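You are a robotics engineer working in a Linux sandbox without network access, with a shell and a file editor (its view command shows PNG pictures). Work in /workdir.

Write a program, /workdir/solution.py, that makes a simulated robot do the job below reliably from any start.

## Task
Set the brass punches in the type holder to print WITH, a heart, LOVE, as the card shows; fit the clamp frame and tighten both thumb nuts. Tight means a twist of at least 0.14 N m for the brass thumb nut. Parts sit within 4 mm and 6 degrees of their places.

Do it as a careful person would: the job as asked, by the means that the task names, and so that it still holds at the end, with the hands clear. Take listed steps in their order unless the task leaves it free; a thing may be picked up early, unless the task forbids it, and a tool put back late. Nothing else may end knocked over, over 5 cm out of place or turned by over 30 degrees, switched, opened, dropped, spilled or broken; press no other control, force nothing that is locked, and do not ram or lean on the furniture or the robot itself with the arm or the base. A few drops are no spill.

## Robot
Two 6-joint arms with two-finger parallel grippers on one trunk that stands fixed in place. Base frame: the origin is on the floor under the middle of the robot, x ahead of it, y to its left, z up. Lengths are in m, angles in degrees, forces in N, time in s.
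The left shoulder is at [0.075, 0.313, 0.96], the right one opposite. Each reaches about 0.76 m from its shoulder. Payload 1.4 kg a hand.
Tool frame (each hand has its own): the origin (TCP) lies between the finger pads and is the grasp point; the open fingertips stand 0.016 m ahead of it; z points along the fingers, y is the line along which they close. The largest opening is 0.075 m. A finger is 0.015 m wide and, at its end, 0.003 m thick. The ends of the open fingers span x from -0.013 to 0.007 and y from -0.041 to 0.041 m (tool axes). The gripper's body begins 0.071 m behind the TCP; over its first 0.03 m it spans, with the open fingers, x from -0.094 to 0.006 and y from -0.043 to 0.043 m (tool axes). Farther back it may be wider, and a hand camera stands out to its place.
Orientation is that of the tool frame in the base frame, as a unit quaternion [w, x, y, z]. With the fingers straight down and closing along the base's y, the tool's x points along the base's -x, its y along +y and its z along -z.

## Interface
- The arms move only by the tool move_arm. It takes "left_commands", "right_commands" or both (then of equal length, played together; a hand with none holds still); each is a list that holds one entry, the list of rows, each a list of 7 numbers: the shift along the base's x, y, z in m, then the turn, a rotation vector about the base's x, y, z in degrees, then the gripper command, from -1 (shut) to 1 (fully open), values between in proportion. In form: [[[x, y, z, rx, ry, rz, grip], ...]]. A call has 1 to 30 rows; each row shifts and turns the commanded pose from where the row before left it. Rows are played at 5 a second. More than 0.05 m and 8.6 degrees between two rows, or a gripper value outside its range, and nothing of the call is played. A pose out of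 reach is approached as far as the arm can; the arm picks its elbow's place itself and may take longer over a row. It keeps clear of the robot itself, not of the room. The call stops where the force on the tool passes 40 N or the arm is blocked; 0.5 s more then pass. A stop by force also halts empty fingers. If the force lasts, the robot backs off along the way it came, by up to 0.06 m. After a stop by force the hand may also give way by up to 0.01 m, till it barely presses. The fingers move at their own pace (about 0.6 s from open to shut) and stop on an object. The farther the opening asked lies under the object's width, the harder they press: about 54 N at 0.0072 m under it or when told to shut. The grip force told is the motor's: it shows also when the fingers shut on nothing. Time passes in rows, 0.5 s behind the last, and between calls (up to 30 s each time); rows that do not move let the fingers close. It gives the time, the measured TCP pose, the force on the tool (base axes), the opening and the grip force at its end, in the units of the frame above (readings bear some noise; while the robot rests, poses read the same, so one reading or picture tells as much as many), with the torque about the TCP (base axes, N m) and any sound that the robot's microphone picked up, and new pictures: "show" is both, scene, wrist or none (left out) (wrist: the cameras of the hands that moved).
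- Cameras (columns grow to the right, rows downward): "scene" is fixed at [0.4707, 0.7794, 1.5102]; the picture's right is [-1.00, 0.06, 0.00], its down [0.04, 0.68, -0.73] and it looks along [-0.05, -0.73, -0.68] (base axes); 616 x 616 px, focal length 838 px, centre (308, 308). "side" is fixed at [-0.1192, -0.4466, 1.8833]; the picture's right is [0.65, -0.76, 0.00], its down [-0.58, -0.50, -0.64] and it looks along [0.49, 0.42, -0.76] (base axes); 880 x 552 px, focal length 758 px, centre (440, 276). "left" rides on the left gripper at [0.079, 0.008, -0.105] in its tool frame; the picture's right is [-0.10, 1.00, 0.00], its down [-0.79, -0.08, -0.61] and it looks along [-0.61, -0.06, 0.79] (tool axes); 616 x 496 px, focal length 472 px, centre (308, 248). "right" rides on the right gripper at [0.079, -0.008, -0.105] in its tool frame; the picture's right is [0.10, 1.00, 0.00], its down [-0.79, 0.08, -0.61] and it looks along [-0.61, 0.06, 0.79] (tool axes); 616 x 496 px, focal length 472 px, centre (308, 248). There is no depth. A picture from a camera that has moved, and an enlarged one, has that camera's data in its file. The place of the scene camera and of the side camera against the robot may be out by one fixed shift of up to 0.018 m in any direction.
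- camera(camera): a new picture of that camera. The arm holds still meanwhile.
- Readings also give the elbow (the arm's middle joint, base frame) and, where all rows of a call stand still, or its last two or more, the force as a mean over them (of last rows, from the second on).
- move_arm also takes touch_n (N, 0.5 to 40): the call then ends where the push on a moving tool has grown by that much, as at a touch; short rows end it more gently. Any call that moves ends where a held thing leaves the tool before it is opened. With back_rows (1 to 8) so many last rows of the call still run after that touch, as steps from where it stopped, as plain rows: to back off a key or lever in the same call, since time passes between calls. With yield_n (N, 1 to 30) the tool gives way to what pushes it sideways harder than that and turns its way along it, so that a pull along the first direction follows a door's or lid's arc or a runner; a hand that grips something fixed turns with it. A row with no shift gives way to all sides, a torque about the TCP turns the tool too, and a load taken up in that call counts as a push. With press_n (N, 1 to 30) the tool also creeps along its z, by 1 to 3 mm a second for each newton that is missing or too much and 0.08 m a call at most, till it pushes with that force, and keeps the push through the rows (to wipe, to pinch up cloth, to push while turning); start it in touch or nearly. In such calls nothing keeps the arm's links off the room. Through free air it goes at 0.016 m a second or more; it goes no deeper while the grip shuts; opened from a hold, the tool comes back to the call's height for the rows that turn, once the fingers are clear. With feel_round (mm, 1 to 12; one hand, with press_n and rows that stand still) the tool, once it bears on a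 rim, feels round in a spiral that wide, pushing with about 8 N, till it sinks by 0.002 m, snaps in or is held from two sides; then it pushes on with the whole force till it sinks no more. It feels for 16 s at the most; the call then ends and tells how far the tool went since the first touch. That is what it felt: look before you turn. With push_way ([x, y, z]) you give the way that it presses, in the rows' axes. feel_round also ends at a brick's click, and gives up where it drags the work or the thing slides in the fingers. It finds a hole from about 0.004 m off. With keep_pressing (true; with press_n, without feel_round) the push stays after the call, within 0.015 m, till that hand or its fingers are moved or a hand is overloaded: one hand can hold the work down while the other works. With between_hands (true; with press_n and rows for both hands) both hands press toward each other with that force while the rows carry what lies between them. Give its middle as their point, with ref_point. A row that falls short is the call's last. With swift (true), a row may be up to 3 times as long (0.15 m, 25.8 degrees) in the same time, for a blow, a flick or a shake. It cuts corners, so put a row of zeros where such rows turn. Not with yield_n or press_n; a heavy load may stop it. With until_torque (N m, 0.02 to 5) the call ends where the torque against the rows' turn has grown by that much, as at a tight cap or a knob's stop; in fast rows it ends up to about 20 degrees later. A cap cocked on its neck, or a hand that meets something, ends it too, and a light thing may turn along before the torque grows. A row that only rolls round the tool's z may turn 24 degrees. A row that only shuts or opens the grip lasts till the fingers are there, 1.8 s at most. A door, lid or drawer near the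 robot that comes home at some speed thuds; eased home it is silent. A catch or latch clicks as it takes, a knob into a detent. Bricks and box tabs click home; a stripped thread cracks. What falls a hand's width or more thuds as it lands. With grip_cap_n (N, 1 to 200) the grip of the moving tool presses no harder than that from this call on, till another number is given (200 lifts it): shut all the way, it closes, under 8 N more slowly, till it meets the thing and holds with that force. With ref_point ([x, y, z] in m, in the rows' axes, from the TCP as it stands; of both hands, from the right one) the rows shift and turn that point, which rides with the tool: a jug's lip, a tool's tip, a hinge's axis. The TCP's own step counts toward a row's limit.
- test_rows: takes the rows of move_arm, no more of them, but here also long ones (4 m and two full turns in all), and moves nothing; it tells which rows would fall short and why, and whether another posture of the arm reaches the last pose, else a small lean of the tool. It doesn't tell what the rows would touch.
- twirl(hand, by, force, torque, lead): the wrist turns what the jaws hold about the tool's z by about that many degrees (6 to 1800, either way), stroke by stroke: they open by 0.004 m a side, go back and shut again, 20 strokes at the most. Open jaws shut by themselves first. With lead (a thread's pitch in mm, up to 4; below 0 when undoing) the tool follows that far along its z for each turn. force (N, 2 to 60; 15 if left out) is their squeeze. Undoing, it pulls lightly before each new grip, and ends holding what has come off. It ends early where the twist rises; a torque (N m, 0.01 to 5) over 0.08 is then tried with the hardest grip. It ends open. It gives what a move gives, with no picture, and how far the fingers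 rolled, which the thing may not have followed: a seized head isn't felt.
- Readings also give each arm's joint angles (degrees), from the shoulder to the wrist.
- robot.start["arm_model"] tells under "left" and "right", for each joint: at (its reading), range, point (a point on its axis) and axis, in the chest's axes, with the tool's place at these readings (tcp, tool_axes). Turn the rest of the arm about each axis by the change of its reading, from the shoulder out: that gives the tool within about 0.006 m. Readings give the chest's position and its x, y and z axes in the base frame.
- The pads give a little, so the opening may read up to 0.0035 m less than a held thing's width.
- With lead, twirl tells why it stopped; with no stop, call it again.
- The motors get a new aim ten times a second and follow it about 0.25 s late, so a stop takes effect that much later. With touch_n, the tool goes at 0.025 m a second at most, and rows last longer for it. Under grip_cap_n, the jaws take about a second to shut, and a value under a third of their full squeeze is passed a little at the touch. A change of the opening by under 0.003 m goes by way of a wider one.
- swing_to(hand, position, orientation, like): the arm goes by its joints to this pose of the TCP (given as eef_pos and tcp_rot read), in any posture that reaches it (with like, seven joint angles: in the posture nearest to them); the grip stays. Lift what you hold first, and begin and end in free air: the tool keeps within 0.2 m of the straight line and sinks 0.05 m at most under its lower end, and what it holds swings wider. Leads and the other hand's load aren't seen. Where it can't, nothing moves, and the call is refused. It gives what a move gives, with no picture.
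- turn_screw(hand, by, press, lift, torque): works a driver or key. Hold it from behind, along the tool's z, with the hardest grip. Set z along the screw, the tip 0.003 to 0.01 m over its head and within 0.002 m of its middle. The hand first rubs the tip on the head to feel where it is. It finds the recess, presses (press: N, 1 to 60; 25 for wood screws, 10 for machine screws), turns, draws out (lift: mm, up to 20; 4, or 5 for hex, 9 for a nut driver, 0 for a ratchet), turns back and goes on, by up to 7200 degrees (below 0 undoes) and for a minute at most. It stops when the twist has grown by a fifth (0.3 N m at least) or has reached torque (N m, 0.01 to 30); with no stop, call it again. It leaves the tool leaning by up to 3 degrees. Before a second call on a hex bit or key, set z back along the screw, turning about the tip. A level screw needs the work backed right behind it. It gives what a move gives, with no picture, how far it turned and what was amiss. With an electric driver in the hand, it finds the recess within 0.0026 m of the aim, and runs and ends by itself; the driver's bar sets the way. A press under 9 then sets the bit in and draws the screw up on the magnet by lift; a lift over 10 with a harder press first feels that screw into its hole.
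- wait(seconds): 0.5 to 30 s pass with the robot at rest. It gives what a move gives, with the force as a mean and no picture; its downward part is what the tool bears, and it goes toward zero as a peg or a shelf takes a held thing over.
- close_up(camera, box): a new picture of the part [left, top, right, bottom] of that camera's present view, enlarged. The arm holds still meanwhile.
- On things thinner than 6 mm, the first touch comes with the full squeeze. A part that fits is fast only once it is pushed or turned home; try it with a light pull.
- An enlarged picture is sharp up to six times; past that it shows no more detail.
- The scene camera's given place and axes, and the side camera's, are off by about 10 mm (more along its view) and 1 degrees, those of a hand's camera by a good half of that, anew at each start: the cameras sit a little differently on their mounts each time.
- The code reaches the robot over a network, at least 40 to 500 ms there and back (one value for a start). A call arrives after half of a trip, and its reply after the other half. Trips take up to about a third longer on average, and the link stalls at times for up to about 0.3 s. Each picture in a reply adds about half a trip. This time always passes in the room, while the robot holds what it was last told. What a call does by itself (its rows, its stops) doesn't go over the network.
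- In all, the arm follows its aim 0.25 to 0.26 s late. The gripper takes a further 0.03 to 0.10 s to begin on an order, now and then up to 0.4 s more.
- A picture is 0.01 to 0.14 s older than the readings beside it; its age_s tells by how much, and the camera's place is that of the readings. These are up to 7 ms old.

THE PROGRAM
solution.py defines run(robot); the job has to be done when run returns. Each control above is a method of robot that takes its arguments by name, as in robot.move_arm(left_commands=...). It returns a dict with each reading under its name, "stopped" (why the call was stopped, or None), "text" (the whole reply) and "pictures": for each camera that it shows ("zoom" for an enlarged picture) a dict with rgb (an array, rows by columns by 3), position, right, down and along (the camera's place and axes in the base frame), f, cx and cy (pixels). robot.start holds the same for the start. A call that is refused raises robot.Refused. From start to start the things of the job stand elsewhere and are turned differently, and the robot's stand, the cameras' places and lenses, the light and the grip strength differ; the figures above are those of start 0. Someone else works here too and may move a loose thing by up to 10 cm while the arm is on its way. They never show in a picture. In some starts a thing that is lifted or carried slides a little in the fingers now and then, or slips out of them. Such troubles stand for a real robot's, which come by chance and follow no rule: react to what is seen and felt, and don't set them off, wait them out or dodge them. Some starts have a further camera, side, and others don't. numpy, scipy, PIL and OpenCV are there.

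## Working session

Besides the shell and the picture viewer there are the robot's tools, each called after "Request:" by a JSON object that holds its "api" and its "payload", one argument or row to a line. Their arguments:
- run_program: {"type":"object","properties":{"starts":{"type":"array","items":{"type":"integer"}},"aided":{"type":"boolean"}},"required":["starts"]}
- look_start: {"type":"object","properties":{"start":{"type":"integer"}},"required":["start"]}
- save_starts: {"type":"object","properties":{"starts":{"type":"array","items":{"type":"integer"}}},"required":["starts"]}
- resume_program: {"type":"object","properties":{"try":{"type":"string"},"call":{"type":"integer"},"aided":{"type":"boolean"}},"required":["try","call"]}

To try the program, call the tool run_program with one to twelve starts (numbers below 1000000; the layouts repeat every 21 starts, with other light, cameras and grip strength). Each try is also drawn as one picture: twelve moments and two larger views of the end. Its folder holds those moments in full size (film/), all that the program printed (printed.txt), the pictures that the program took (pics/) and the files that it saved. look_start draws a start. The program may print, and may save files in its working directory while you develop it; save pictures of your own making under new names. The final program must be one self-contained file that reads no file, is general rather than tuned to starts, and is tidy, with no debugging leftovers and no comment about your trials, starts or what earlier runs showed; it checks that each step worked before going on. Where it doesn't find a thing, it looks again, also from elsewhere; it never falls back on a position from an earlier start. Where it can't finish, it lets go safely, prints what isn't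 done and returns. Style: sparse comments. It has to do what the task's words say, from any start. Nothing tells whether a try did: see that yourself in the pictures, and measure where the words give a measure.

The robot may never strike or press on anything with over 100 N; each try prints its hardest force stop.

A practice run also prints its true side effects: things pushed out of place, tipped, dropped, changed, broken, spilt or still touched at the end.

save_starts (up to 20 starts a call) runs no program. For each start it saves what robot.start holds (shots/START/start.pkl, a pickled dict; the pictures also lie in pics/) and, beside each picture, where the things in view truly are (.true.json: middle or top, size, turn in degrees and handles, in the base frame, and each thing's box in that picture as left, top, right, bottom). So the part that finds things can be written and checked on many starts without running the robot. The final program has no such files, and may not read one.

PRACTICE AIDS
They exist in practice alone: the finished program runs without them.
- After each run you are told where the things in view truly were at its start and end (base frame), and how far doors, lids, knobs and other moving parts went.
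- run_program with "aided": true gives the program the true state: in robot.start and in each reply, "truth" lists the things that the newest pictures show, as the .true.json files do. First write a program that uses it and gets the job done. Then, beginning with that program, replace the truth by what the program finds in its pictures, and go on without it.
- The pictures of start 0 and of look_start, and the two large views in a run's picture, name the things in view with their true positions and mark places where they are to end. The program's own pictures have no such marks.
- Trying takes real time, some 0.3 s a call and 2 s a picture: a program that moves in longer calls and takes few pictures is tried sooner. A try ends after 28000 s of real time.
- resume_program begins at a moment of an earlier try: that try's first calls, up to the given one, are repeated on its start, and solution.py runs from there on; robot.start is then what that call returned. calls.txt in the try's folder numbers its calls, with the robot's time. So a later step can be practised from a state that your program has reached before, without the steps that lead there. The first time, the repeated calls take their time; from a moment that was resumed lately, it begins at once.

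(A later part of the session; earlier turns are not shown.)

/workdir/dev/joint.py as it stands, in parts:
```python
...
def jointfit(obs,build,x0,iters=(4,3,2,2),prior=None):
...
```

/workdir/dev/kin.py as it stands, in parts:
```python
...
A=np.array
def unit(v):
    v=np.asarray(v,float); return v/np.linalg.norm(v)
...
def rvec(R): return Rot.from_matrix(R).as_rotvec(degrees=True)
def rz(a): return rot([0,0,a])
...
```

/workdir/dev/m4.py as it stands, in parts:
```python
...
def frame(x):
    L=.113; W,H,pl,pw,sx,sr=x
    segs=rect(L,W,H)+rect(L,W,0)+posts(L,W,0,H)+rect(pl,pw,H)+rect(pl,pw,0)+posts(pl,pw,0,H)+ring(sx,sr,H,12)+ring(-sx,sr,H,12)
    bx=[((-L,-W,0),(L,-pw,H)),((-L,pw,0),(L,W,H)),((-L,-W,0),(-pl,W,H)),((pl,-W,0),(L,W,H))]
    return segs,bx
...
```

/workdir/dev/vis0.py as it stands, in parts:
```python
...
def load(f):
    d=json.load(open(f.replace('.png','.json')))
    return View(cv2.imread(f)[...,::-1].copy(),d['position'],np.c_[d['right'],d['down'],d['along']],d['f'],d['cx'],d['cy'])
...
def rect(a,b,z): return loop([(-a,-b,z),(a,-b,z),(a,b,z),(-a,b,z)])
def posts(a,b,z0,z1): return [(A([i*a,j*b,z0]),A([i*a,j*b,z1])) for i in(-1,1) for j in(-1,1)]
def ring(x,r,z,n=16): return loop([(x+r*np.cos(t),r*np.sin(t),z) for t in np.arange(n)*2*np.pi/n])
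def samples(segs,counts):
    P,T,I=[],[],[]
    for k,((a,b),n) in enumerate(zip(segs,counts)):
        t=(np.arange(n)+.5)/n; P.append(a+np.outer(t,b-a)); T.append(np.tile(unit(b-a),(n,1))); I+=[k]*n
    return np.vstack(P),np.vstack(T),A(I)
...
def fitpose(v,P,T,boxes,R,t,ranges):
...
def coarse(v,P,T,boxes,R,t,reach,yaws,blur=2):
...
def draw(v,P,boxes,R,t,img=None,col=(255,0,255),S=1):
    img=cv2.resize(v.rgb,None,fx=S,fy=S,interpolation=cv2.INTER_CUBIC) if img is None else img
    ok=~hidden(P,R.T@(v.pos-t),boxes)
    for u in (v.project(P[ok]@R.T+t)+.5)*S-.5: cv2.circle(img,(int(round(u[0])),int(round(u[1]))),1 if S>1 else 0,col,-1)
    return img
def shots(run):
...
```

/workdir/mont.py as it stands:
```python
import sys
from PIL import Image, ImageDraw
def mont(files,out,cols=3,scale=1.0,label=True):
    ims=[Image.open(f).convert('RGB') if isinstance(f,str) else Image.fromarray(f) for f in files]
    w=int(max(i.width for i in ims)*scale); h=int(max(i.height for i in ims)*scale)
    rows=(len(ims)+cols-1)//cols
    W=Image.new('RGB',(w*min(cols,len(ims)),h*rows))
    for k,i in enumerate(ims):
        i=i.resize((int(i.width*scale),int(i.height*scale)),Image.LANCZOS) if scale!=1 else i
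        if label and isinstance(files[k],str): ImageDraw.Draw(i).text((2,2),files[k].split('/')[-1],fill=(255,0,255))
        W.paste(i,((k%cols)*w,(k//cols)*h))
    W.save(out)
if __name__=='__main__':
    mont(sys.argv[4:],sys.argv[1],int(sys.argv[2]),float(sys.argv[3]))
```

View /workdir/v/a.png

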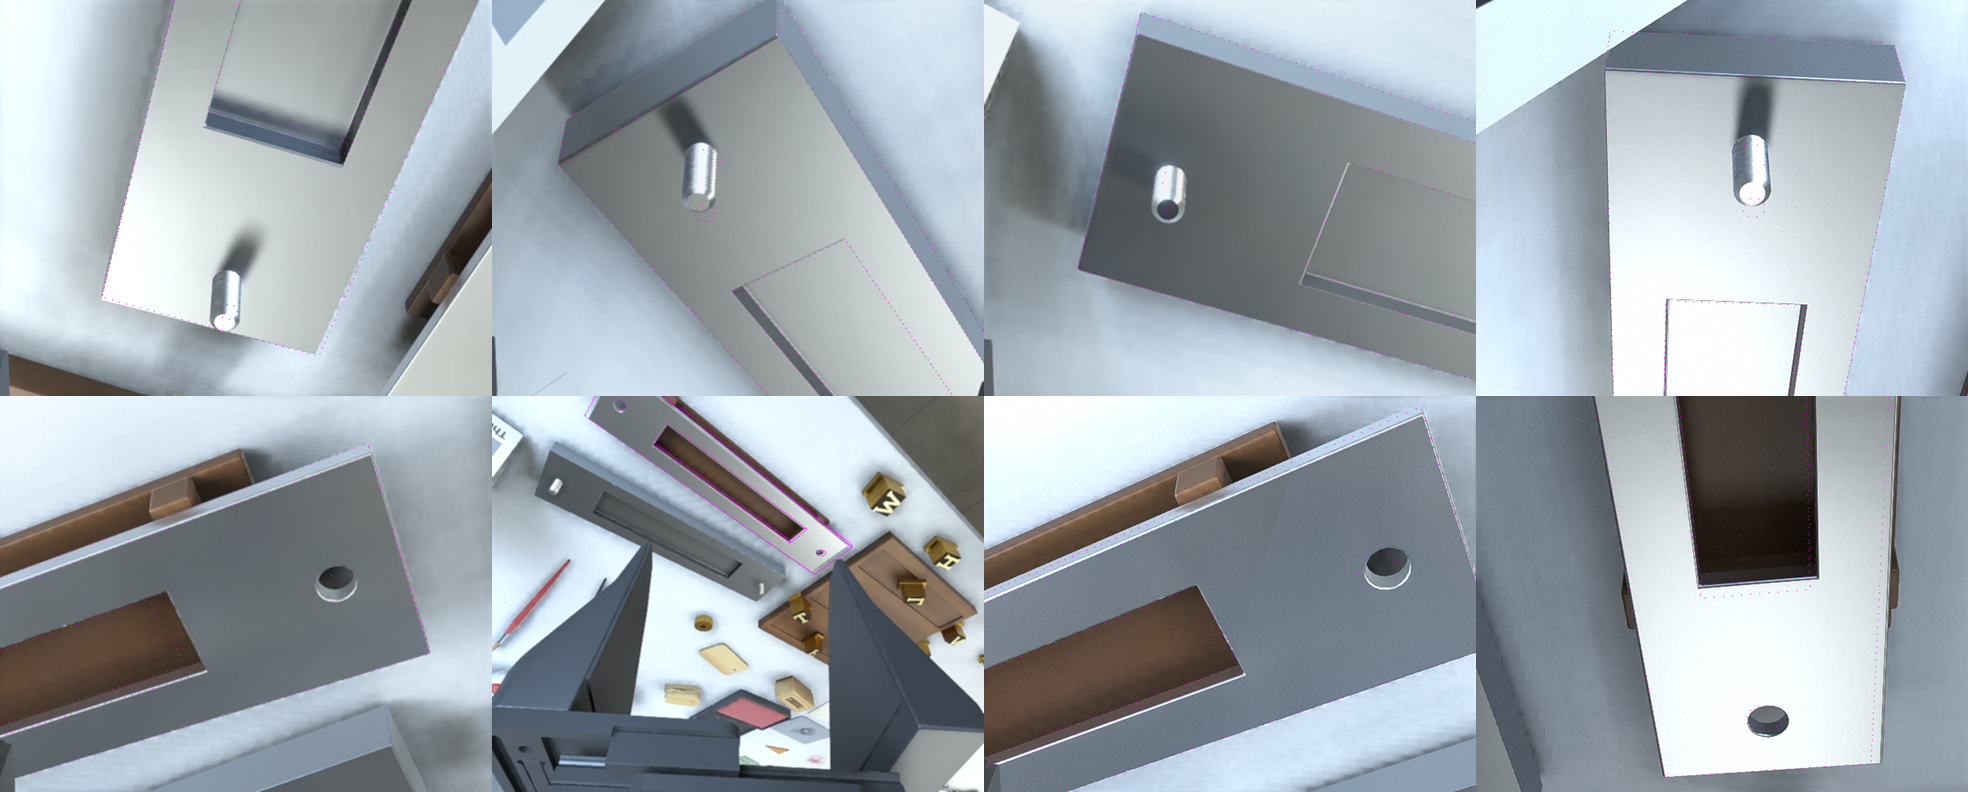

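```bash
cd /workdir; cat > dev/m5.py <<'E'
from m4 import *
def studsegs(sx,sz,ch,H,eye):
    segs=[]
    for s in(-1,1):
        d=unit([*(eye[:2]-[s*sx,0]),0]); n=A([-d[1],d[0],0]); c=A([s*sx,0,0])
        segs+=[(c+k*.003*n+[0,0,H],c+k*.003*n+[0,0,sz-ch]) for k in(-1,1)]
        an=np.radians(np.linspace(-80,80,7)); pts=[c+.003*(np.cos(a)*d+np.sin(a)*n)+[0,0,H] for a in an]; segs+=list(zip(pts[:-1],pts[1:]))
        segs+=ring(s*sx,.003-ch*.8,sz,10)
    return segs
def holder2(x,eye):
    L=.113; W,H,pl,pw,pz,sx,sz,ch=x
    segs=rect(L,W,H)+rect(L,W,0)+posts(L,W,0,H)+rect(pl,pw,H)+rect(pl,pw,pz)+posts(pl,pw,pz,H)+studsegs(sx,sz,ch,H,eye)
    bx=[((-L,-W,0),(L,W,pz)),((-L,-W,0),(L,-pw,H)),((-L,pw,0),(L,W,H)),((-L,-W,0),(-pl,W,H)),((pl,-W,0),(L,W,H))]
    return segs,bx
ims=[]
for name,fn,x0,z0 in(('type holder',holder2,[.024,.0143,.0684,.0135,.0086,.097,.0293,.0014],.76),('clamp frame',lambda x,e:frame(x),[.022,.004,.0685,.0098,.097,.0036],.772)):
    CN=[max(1,int(np.linalg.norm(a-b)/.001)) for a,b in fn(x0,A([1,1,1.]))[0]]
    def build(k,x):
        segs,bx=fn(x,k); P,T,_=samples(segs,CN); return P,T,bx
    obs=[];info=[]
    for run in ('runs/007_start8','runs/007_start10','runs/006_start1','runs/006_start8','runs/006_start13'):
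        for f,n,t,c in shots(run):
            if n!=name: continue
            v=load(f); t0=A([*t['centre'][:2],z0]); eye=rz(-t['yaw'])@(v.pos-t0); P,T,bx=build(eye,x0)
            bl=max(1.5,.0007*v.f/.2); best=None
            for dz in(-.01,0,.01):
                R,tt=coarse(v,P[::2],T[::2],bx,rz(t['yaw']),t0+[0,0,dz],.018,[-2,0,2],bl)
                R,tt,q=fitpose(v,P,T,bx,R,tt,[int(bl*k)+2 for k in(3,2,1.5,1,.5,.3)])
                if best is None or q>best[2]: best=R,tt,q
            R,tt,q=best
            if q>.5 and abs(rvec(R@rz(-t['yaw']))).max()<5: obs.append([v,R.T@(v.pos-tt),R,tt]); info.append((f,t,t0,q))
    x,sd=jointfit(obs,build,x0,(10,8,6,4,3,2,2))
    print(name,len(obs),np.round(x*1e3,2),np.round(sd*1e3,2))
    for o in [o for o in obs if o[0].f>1500][:4]: ims.append(draw(o[0],build(o[1],x)[0],build(o[1],x)[2],o[2],o[3],S=2))
    pickle.dump([(i[0],i[1],o[2],o[3]) for o,i in zip(obs,info)],open('dev/%s_obs.pkl'%name.split()[1],'wb'))
mont(ims,'v/a.png',4,.4)
E
python3 dev/m5.py
```

```text
median |e| 0.15439207071588656
type holder 25 [23.97 14.32 68.47 13.5   8.95 97.1  29.55  1.61] [0.01 0.04 0.02 0.01 0.04 0.03 0.11 0.08]
median |e| 0.1633626655533787
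clamp frame 15 [22.1   3.55 69.03  9.93 96.85  3.6 ] [0.05 0.02 0.09 0.02 0.12 0.07]Traceback (most recent call last):
  File "/workdir/dev/m5.py", line 36, in <module>
    mont(ims,'v/a.png',4,.4)
    ~~~~^^^^^^^^^^^^^^^^^^^^
  File "/workdir/mont.py", line 5, in mont
    w=int(max(i.width for i in ims)*scale); h=int(max(i.height for i in ims)*scale)
          ~~~^^^^^^^^^^^^^^^^^^^^^^
ValueError: max() iterable argument is empty
```

View /workdir/v/a.png

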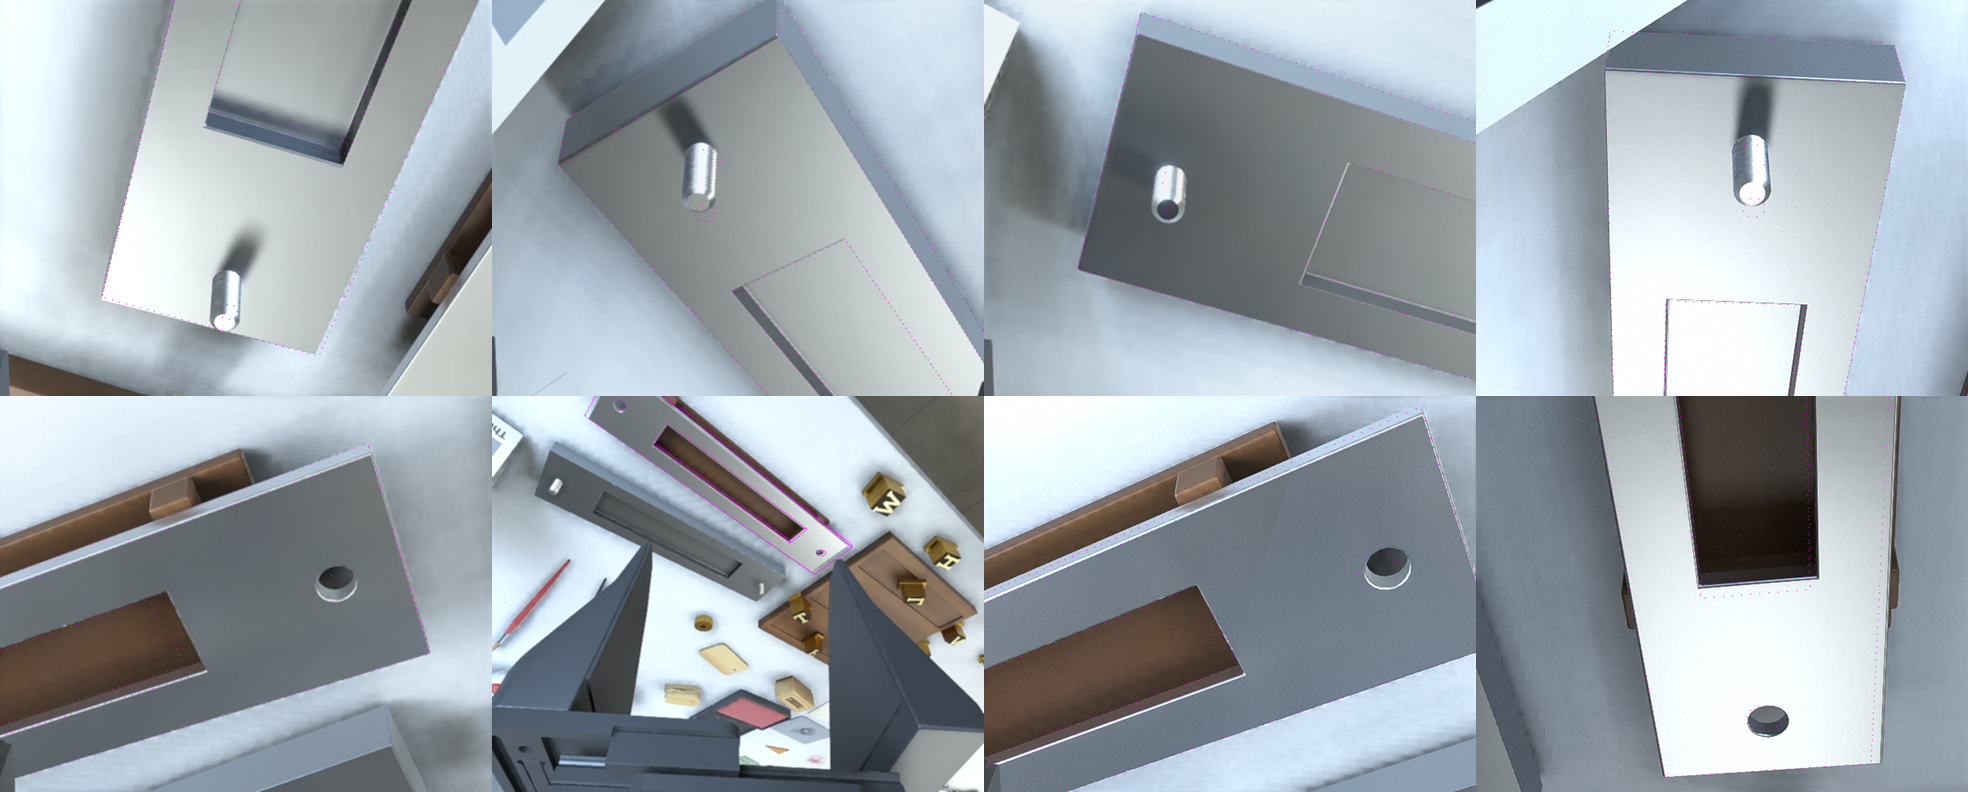

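```bash
cd /workdir
cat > dev/m6.py <<'E'
exec(open('dev/m5.py').read().split('ims=[]')[0])
ims=[]
for nm,fn,x in(('holder',holder2,[.024,.0144,.0685,.0135,.009,.097,.0295,.0016]),('frame',lambda x,e:frame(x),[.022,.004,.069,.010,.097,.0036])):
    O=[o for o in pickle.load(open(f'dev/{nm}_obs.pkl','rb')) if load(o[0]).f>900]
    for f,t,R,tt in O[:3]:
        v=load(f); segs,bx=fn(x,R.T@(v.pos-tt)); P,T,_=samples(segs,[max(1,int(np.linalg.norm(a-b)/.001)) for a,b in segs])
        R,tt,q=fitpose(v,P,T,bx,R,tt,[4,3,2]); print(f,q); ims.append(draw(v,P,bx,R,tt,S=2))
mont(ims,'v/a.png',3,.5)
E
python3 dev/m6.py
```

```text
runs/007_start8/pics/014_zoom.png 0.7192762494087219
runs/007_start8/pics/017_zoom.png 0.6792417168617249
runs/007_start8/pics/019_zoom.png 0.6022937893867493
runs/007_start8/pics/031_zoom.png 0.7884159684181213
runs/007_start8/pics/033_zoom.png 0.7627361416816711
runs/007_start8/pics/036_zoom.png 0.7358008027076721
```

View /workdir/v/a.png

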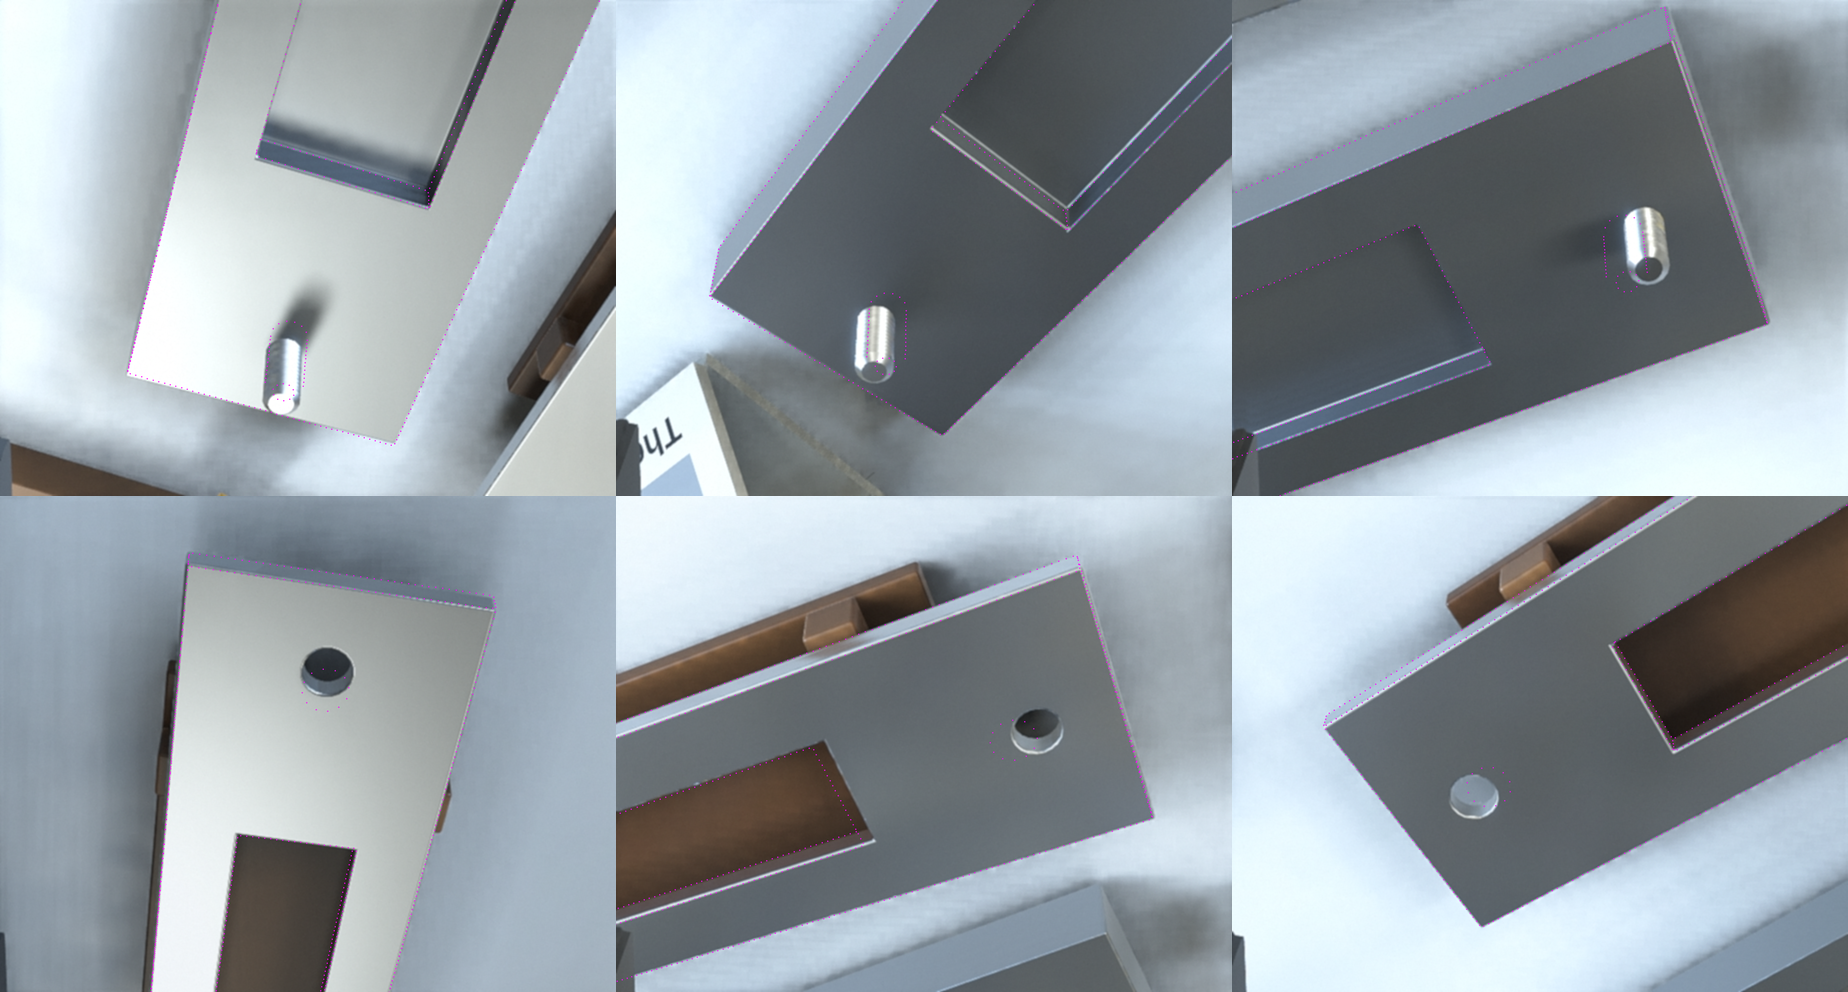

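```bash
cd /workdir; cat > dev/m7.py <<'E'
exec(open('dev/m5.py').read().split('ims=[]')[0])
ims=[]
for nm,fn,x0,z0 in(('type holder',holder2,[.024,.0144,.0685,.0135,.009,.100,.0295,.0016],.76),('clamp frame',lambda x,e:frame(x),[.022,.004,.0705,.010,.100,.0036],.772)):
    CN=[max(1,int(np.linalg.norm(a-b)/.001)) for a,b in fn(x0,A([1,1,1.]))[0]]
    def build(k,x):
        segs,bx=fn(x,k); P,T,_=samples(segs,CN); return P,T,bx
    obs=[];info=[]
    for run in ('runs/007_start8','runs/007_start10','runs/006_start1','runs/006_start8','runs/006_start13'):
        for f,n,t,c in shots(run):
            if n!=nm: continue
            v=load(f); t0=A([*t['centre'][:2],z0]); eye=rz(-t['yaw'])@(v.pos-t0); P,T,bx=build(eye,x0)
            bl=max(1.5,.0007*v.f/.2); best=None
            for dz in(-.01,0,.01):
                R,tt=coarse(v,P[::2],T[::2],bx,rz(t['yaw']),t0+[0,0,dz],.018,[-2,0,2],bl)
                R,tt,q=fitpose(v,P,T,bx,R,tt,[int(bl*k)+2 for k in(3,2,1.5,1,.5,.3)])
                if best is None or q>best[2]: best=R,tt,q
            R,tt,q=best
            if q>.5 and abs(rvec(R@rz(-t['yaw']))).max()<5: obs.append([v,R.T@(v.pos-tt),R,tt]); info.append((f,t,t0,q))
    x,sd=jointfit(obs,build,x0,(10,8,8,6,6,4,4,3,2,2))
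    print(nm,len(obs),np.round(x*1e3,2),np.round(sd*1e3,2),np.round([i[3] for i in info],2))
    for o in [o for o in obs if o[0].f>900][:3]: ims.append(draw(o[0],build(o[1],x)[0],build(o[1],x)[2],o[2],o[3],S=2))
    pickle.dump([(i[0],i[1],o[2],o[3]) for o,i in zip(obs,info)],open('dev/%s_obs.pkl'%nm.split()[1],'wb'))
mont(ims,'v/a.png',3,.5)
E
python3 dev/m7.py
```

```text
median |e| 0.17293376237396357
type holder 24 [ 23.97  14.09  68.4   13.54   8.78 100.27  27.84   1.15] [0.01 0.03 0.02 0.01 0.03 0.02 0.06 0.04] [0.74 0.73 0.61 0.72 0.82 0.79 0.76 0.81 0.72 0.84 0.7  0.73 0.88 0.82
 0.79 0.73 0.76 0.85 0.76 0.72 0.79 0.93 0.91 0.77]
median |e| 0.21174609398325156
clamp frame 17 [ 22.12   4.02  70.48  10.23 100.08   3.69] [0.04 0.02 0.07 0.02 0.04 0.03] [0.75 0.8  0.67 0.67 0.68 0.83 0.55 0.76 0.84 0.72 0.63 0.81 0.85 0.76
 0.72 0.94 0.92]
```

View /workdir/v/a.png

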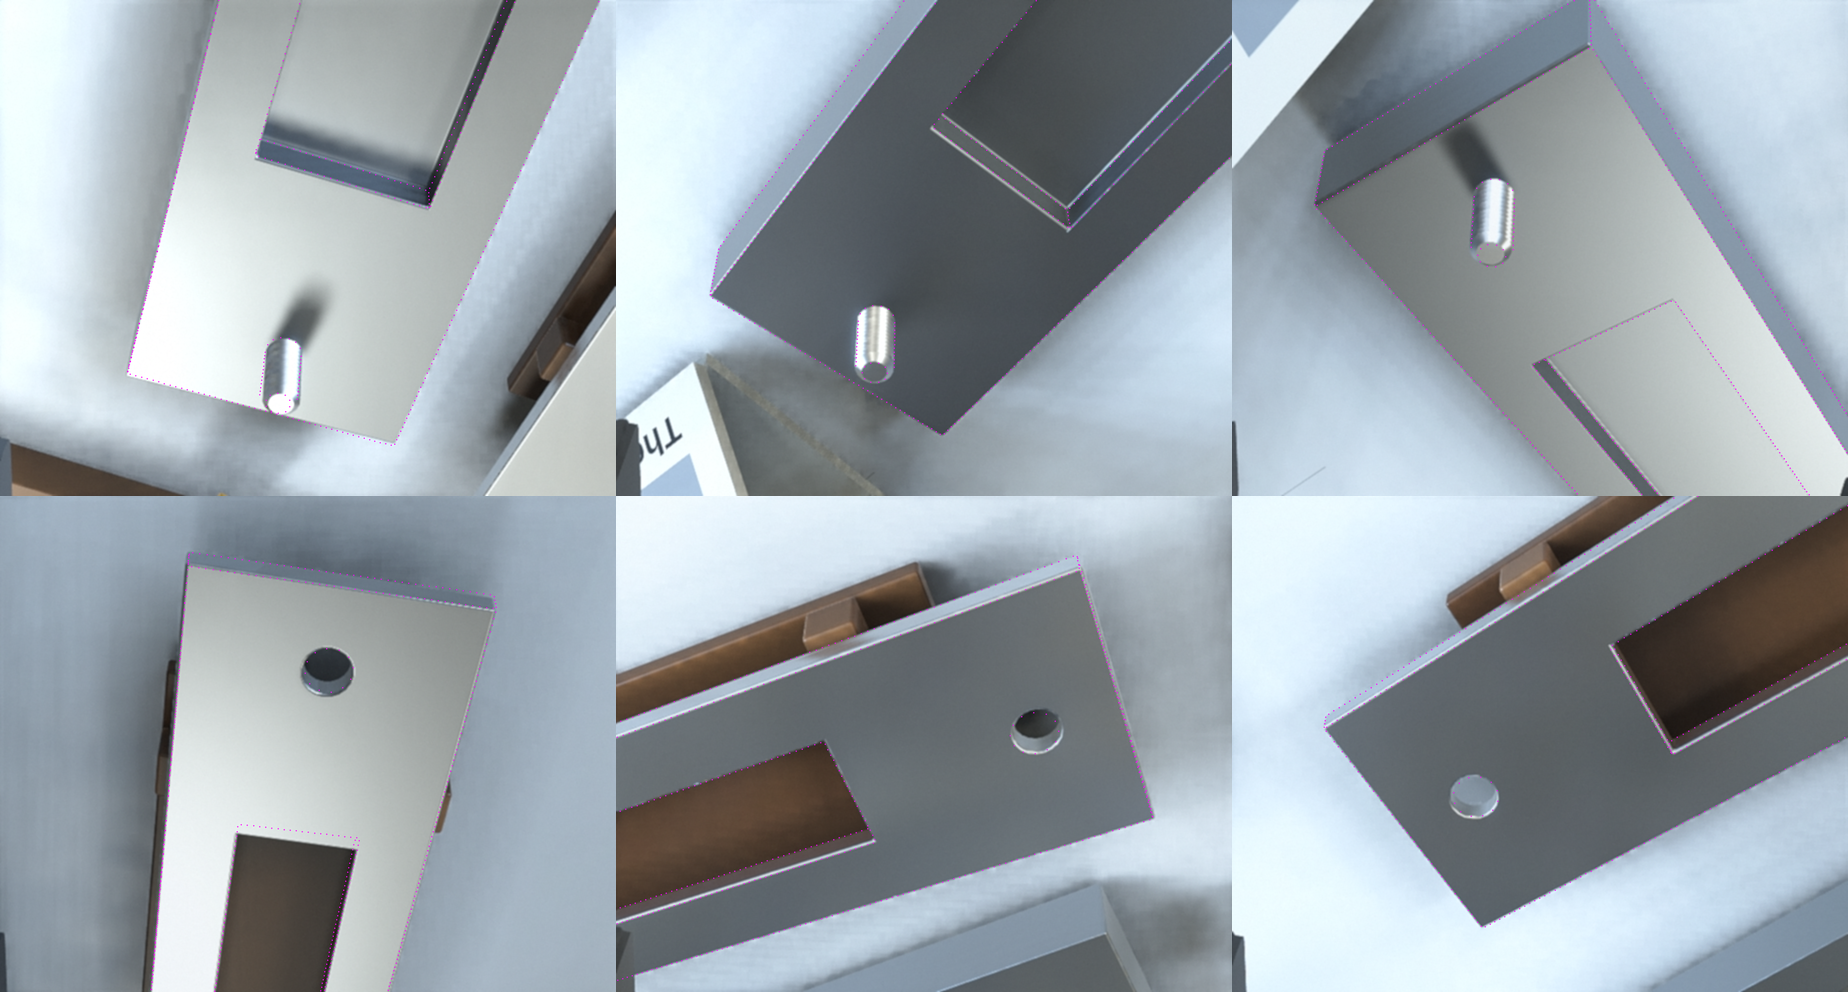

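```bash
cd /workdir && ls -la . dev runs v | head -150
```

```text
.:
total 52
drwxr-xr-x  8 agent agent 4096 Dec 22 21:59 .
drwxr-xr-x 22 root  root  4096 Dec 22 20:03 ..
drwxr-xr-x  2 agent agent 4096 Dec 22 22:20 dev
-rw-r--r--  1 agent agent  761 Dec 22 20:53 mont.py
drwxr-xr-x  2 agent agent 4096 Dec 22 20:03 pics
drwxr-xr-x 10 agent agent 4096 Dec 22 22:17 runs
drwxr-xr-x 26 agent agent 4096 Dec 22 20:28 shots
-rw-r--r--  1 agent agent 5799 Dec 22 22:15 solution.py
drwxr-xr-x  3 agent agent 4096 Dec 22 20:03 start0
-rw-r--r--  1 agent agent  838 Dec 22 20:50 tools_list.py
drwxr-xr-x  2 agent agent 4096 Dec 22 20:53 v

dev:
total 120
drwxr-xr-x 2 agent agent  4096 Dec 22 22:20 .
drwxr-xr-x 8 agent agent  4096 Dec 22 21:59 ..
-rw-r--r-- 1 agent agent  1330 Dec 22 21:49 e1.py
-rw-r--r-- 1 agent agent  1746 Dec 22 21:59 e2.py
-rw-r--r-- 1 agent agent  1781 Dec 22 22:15 e3.py
-rw-r--r-- 1 agent agent  2305 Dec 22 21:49 exp_base.py
-rw-r--r-- 1 agent agent  6232 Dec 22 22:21 frame_obs.pkl
-rw-r--r-- 1 agent agent  1264 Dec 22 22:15 glyph.py
-rw-r--r-- 1 agent agent  8749 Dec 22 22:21 holder_obs.pkl
-rw-r--r-- 1 agent agent  1306 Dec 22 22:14 joint.py
-rw-r--r-- 1 agent agent  1713 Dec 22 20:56 kin.py
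-rw-r--r-- 1 agent agent  1437 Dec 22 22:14 m2.py
-rw-r--r-- 1 agent agent  1734 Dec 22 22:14 m3.py
-rw-r--r-- 1 agent agent  2084 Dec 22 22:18 m4.py
-rw-r--r-- 1 agent agent  2212 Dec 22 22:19 m5.py
-rw-r--r-- 1 agent agent   555 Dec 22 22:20 m6.py
-rw-r--r-- 1 agent agent  1551 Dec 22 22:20 m7.py
-rw-r--r-- 1 agent agent  1291 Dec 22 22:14 m_punch.py
-rw-r--r-- 1 agent agent 10976 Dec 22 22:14 punch_obs.pkl
-rw-r--r-- 1 agent agent  5718 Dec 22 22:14 punch_obs2.pkl
-rw-r--r-- 1 agent agent  5718 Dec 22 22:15 punch_obs3.pkl
-rw-r--r-- 1 agent agent  5212 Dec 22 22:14 vis0.py

runs:
total 40
drwxr-xr-x 10 agent agent 4096 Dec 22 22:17 .
drwxr-xr-x  8 agent agent 4096 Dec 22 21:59 ..
drwxr-xr-x  4 agent agent 4096 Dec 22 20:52 003_start0
drwxr-xr-x  4 agent agent 4096 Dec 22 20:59 004_start1
drwxr-xr-x  4 agent agent 4096 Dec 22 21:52 005_start1
drwxr-xr-x  4 agent agent 4096 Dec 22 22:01 006_start1
drwxr-xr-x  4 agent agent 4096 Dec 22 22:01 006_start13
drwxr-xr-x  4 agent agent 4096 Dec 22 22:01 006_start8
drwxr-xr-x  4 agent agent 4096 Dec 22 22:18 007_start10
drwxr-xr-x  4 agent agent 4096 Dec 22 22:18 007_start8

v:
total 7952
drwxr-xr-x 2 agent agent    4096 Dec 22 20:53 .
drwxr-xr-x 8 agent agent    4096 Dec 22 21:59 ..
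-rw-r--r-- 1 agent agent 1784128 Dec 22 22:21 a.png
-rw-r--r-- 1 agent agent 3190139 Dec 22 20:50 scenes0.png
-rw-r--r-- 1 agent agent 3156174 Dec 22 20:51 scenes1.png
```

```bash
cd /workdir && cat dev/kin.py dev/exp_base.py dev/e3.py
```

```text
import numpy as np
from scipy.spatial.transform import Rotation as Rot
A=np.array
def unit(v):
    v=np.asarray(v,float); return v/np.linalg.norm(v)
def q2R(q): return Rot.from_quat([q[1],q[2],q[3],q[0]]).as_matrix()
def R2q(R):
    q=Rot.from_matrix(R).as_quat(); return [float(q[3]),float(q[0]),float(q[1]),float(q[2])]
def rot(v): return Rot.from_rotvec(np.asarray(v,float),degrees=True).as_matrix()
def rvec(R): return Rot.from_matrix(R).as_rotvec(degrees=True)
def rz(a): return rot([0,0,a])
DOWN=A([[-1.,0,0],[0,1,0],[0,0,-1]])
def tool(yaw,lean=0,side=0):
    "lean>0: fingertips point toward tool -x (outward at yaw 0)"
    return rz(yaw)@rot([0,-lean,0])@rot([side,0,0])@DOWN
BASE={'left':A([.06,.3,.96]),'right':A([.06,-.3,.96])}
L1,L2,L3,LT,OFF,BEND=.264,.2522,.0737,.1666,.044,13.76
def ik(h,p,R):
    W=A(p)-LT*R[:,2]-OFF*R[:,0]-BASE[h]
    az=np.arctan2(W[1],W[0]); e=A([np.cos(az),np.sin(az),0]); n=A([-e[1],e[0],0])
    z=R[:,2]; zr,zz,zn=z@e,z[2],z@n
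    pitch=np.arctan2(zr,zz)%(2*np.pi)
    r=np.hypot(W[0],W[1])-.02-L3*np.sin(pitch); hh=W[2]-L3*np.cos(pitch)
    D=np.hypot(r,hh); c=(D*D-L1*L1-L2*L2)/(2*L1*L2)
    if abs(c)>1: return None
    b=np.arccos(c); j2=np.arctan2(r,hh)-np.arctan2(L2*np.sin(b),L1+L2*np.cos(b))
    j2,j3=np.degrees(j2),np.degrees(b)+BEND
    j4=np.degrees(pitch)-j2-j3
    j5=np.degrees(np.arcsin(np.clip(zn,-1,1)))
    x0=e*np.cos(pitch)-A([0,0,1])*np.sin(pitch)
    j6=np.degrees(np.arctan2(np.cross(x0,R[:,0])@z,x0@R[:,0]))
    s=1 if h=='right' else -1
    return A([s*np.degrees(az),j2,j3,j4,90-s*j5,s*j6])
def margin(h,p,R):
    q=ik(h,p,R)
    if q is None: return -99
    return min(q[2]-BEND-10,88-abs(q[3]),88-abs(q[4]-90),118-abs(q[5]),118-q[1],175-q[2])
import pickle
LOG=[]
class Bot:
    def __init__(s,robot):
        s.r=robot; s.last=robot.start; st=robot.start
        s.cmd={h:s.pose(h) for h in BASE}; s.g={h:1.0 for h in BASE}
        s.T={}
        for t in st.get('truth',[]):
            n=t['name']
            if n in s.T: n+='2'
            s.T[n]=t
    def pose(s,h): return A(s.last[h+'_eef_pos']),q2R(s.last[h+'_tcp_rot'])
    def call(s,name,**k):
        r=getattr(s.r,name)(**k)
        if 'left_eef_pos' in r: s.last=r
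        LOG.append((name,k,{a:b for a,b in r.items() if a!='pictures'}))
        return r
    def rows(s,h,rows,**k):
        r=s.call('move_arm',**{h+'_commands':[[list(map(float,x)) for x in rows]]},**k)
        ex=[l for l in r['text'].split('\n') if not l.startswith(('t:','left_','right_','chest')) and 'joints allow' not in l]
        if ex: print('   ##',[e[:160] for e in ex])
        return r
    def go(s,h,p,R,g=None,step=.03,hold=1,quiet=False,**k):
        if g is not None: s.g[h]=g
        p0,R0=s.cmd[h]; d=A(p)-p0; rv=rvec(R@R0.T)
        n=int(max(np.linalg.norm(d)/step,np.linalg.norm(rv)/7))+1
        rows=[[*(d/n),*(rv/n),s.g[h]]]*n+[[0]*6+[s.g[h]]]*hold
        for i in range(0,len(rows),30): r=s.rows(h,rows[i:i+30],**k)
        s.cmd[h]=(A(p,float),R)
        pp,RR=s.pose(h)
        if r['stopped'] or 'out of reach' in r['text']: s.cmd[h]=(pp,RR)
        if not quiet: print(h,'cmd',np.round(p,4),'err mm',np.round((pp-p)*1e3,1),np.round(rvec(RR@R.T),2),'F',r[h+'_force'],'M',r[h+'_moment'],'op',r[h+'_opening'],r[h+'_grip_force'],r['stopped'],r['t'])
        return r
    def grip(s,h,g,**k):
        s.g[h]=g; r=s.rows(h,[[0]*6+[g]]*3,**k); print('grip',g,r[h+'_opening'],r[h+'_grip_force'],r[h+'_force'],r['t']); return r
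    def cam(s,h):
        p,R=s.pose(h); sg=1 if h=='left' else -1
        z=unit([-.6085,-.06*sg,.7915]); x=A([-.098*sg,.995,0]); x=unit(x-z*(x@z))
        return p+R@A([.079,.008*sg,-.105]),R@np.c_[x,np.cross(z,x),z]
    def zoom(s,h,P,half):
        c,C=s.cam(h); d=C.T@(A(P)-c); u=308+472.5*d[0]/d[2]; v=248+472.5*d[1]/d[2]; w=min(308,half*472.5/d[2]); hh=w*496/616
        u=np.clip(u,w,616-w); v=np.clip(v,hh,496-hh)
        return s.call('close_up',camera=h,box=[int(u-w),int(v-hh),int(u+w),int(v+hh)])
    def save(s): pickle.dump(LOG,open('log.pkl','wb'))
def viewpose(h,P,dist,off=22,yaw0=None,lean0=0):
    best=None
    az=np.degrees(np.arctan2(*(A(P)-BASE[h])[1::-1]))
    for dy in range(-110,111,10):
        for lean in range(-20,41,5):
            R=tool(az+dy,lean)
            d=A([-np.sin(np.radians(off)),0,np.cos(np.radians(off))])
            p=A(P)-R@(d*dist+A([.079,0,-.105]))
            if p[2]<.82 or margin(h,p,R)<8: continue
            c=abs(lean-lean0)+abs(dy-(yaw0 or 0))*(.5 if yaw0 is not None else .1)
            if best is None or c<best[0]: best=(c,p,R)
    return best and best[1:]
def run(robot):
    b=Bot(robot)
    park={'left':(A([.25,.45,.93]),tool(0)),'right':(A([.25,-.4,.93]),tool(0))}
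    for h in park: b.go(h,*park[h],step=.04,hold=0,quiet=True)
    r=b.call('camera',camera='scene')
    for t in r['truth']: b.T.setdefault(t['name'],t)
    def shot(h,n,P,dist,y0,half,l0=0):
        v=viewpose(h,P,dist,22,y0,l0)
        if not v: return
        b.go(h,*v,step=.04,hold=0,quiet=True); b.zoom(h,P,half); print('SHOT',len(LOG),n)
    B=A(b.T['letter n punch']['centre'])
    for y0 in (-50,0,50): shot('left','letter f punch',B+[.062,0,0],.19,y0,.035)
    b.go('left',*park['left'],step=.04,hold=0,quiet=True)
    for n in ('type holder','clamp frame'):
        t=b.T[n]; ax=rz(t['yaw'])[:,0]; c=A(t['centre'])
        for s,y0,l0 in ((1,70,10),(-1,-70,10),(1,-60,5),(-1,40,15),(1,0,25),(-1,0,0)):
            shot('right',n,c+s*.085*ax,.19,y0,.045,l0)
        shot('right',n,c,.3,0,.2,10)
    b.go('right',[.33,-.05,.93],tool(0),step=.04,hold=0,quiet=True)
    for yaw in (0,-40,60):
        b.go('right',[.33,-.1,.9],tool(yaw),step=.04,hold=0,quiet=True)
        if yaw==0: b.go('left',[.36,.25,.93],tool(-90,35),step=.04,hold=0,quiet=True)
        b.call('camera',camera='left')
    b.save()
```

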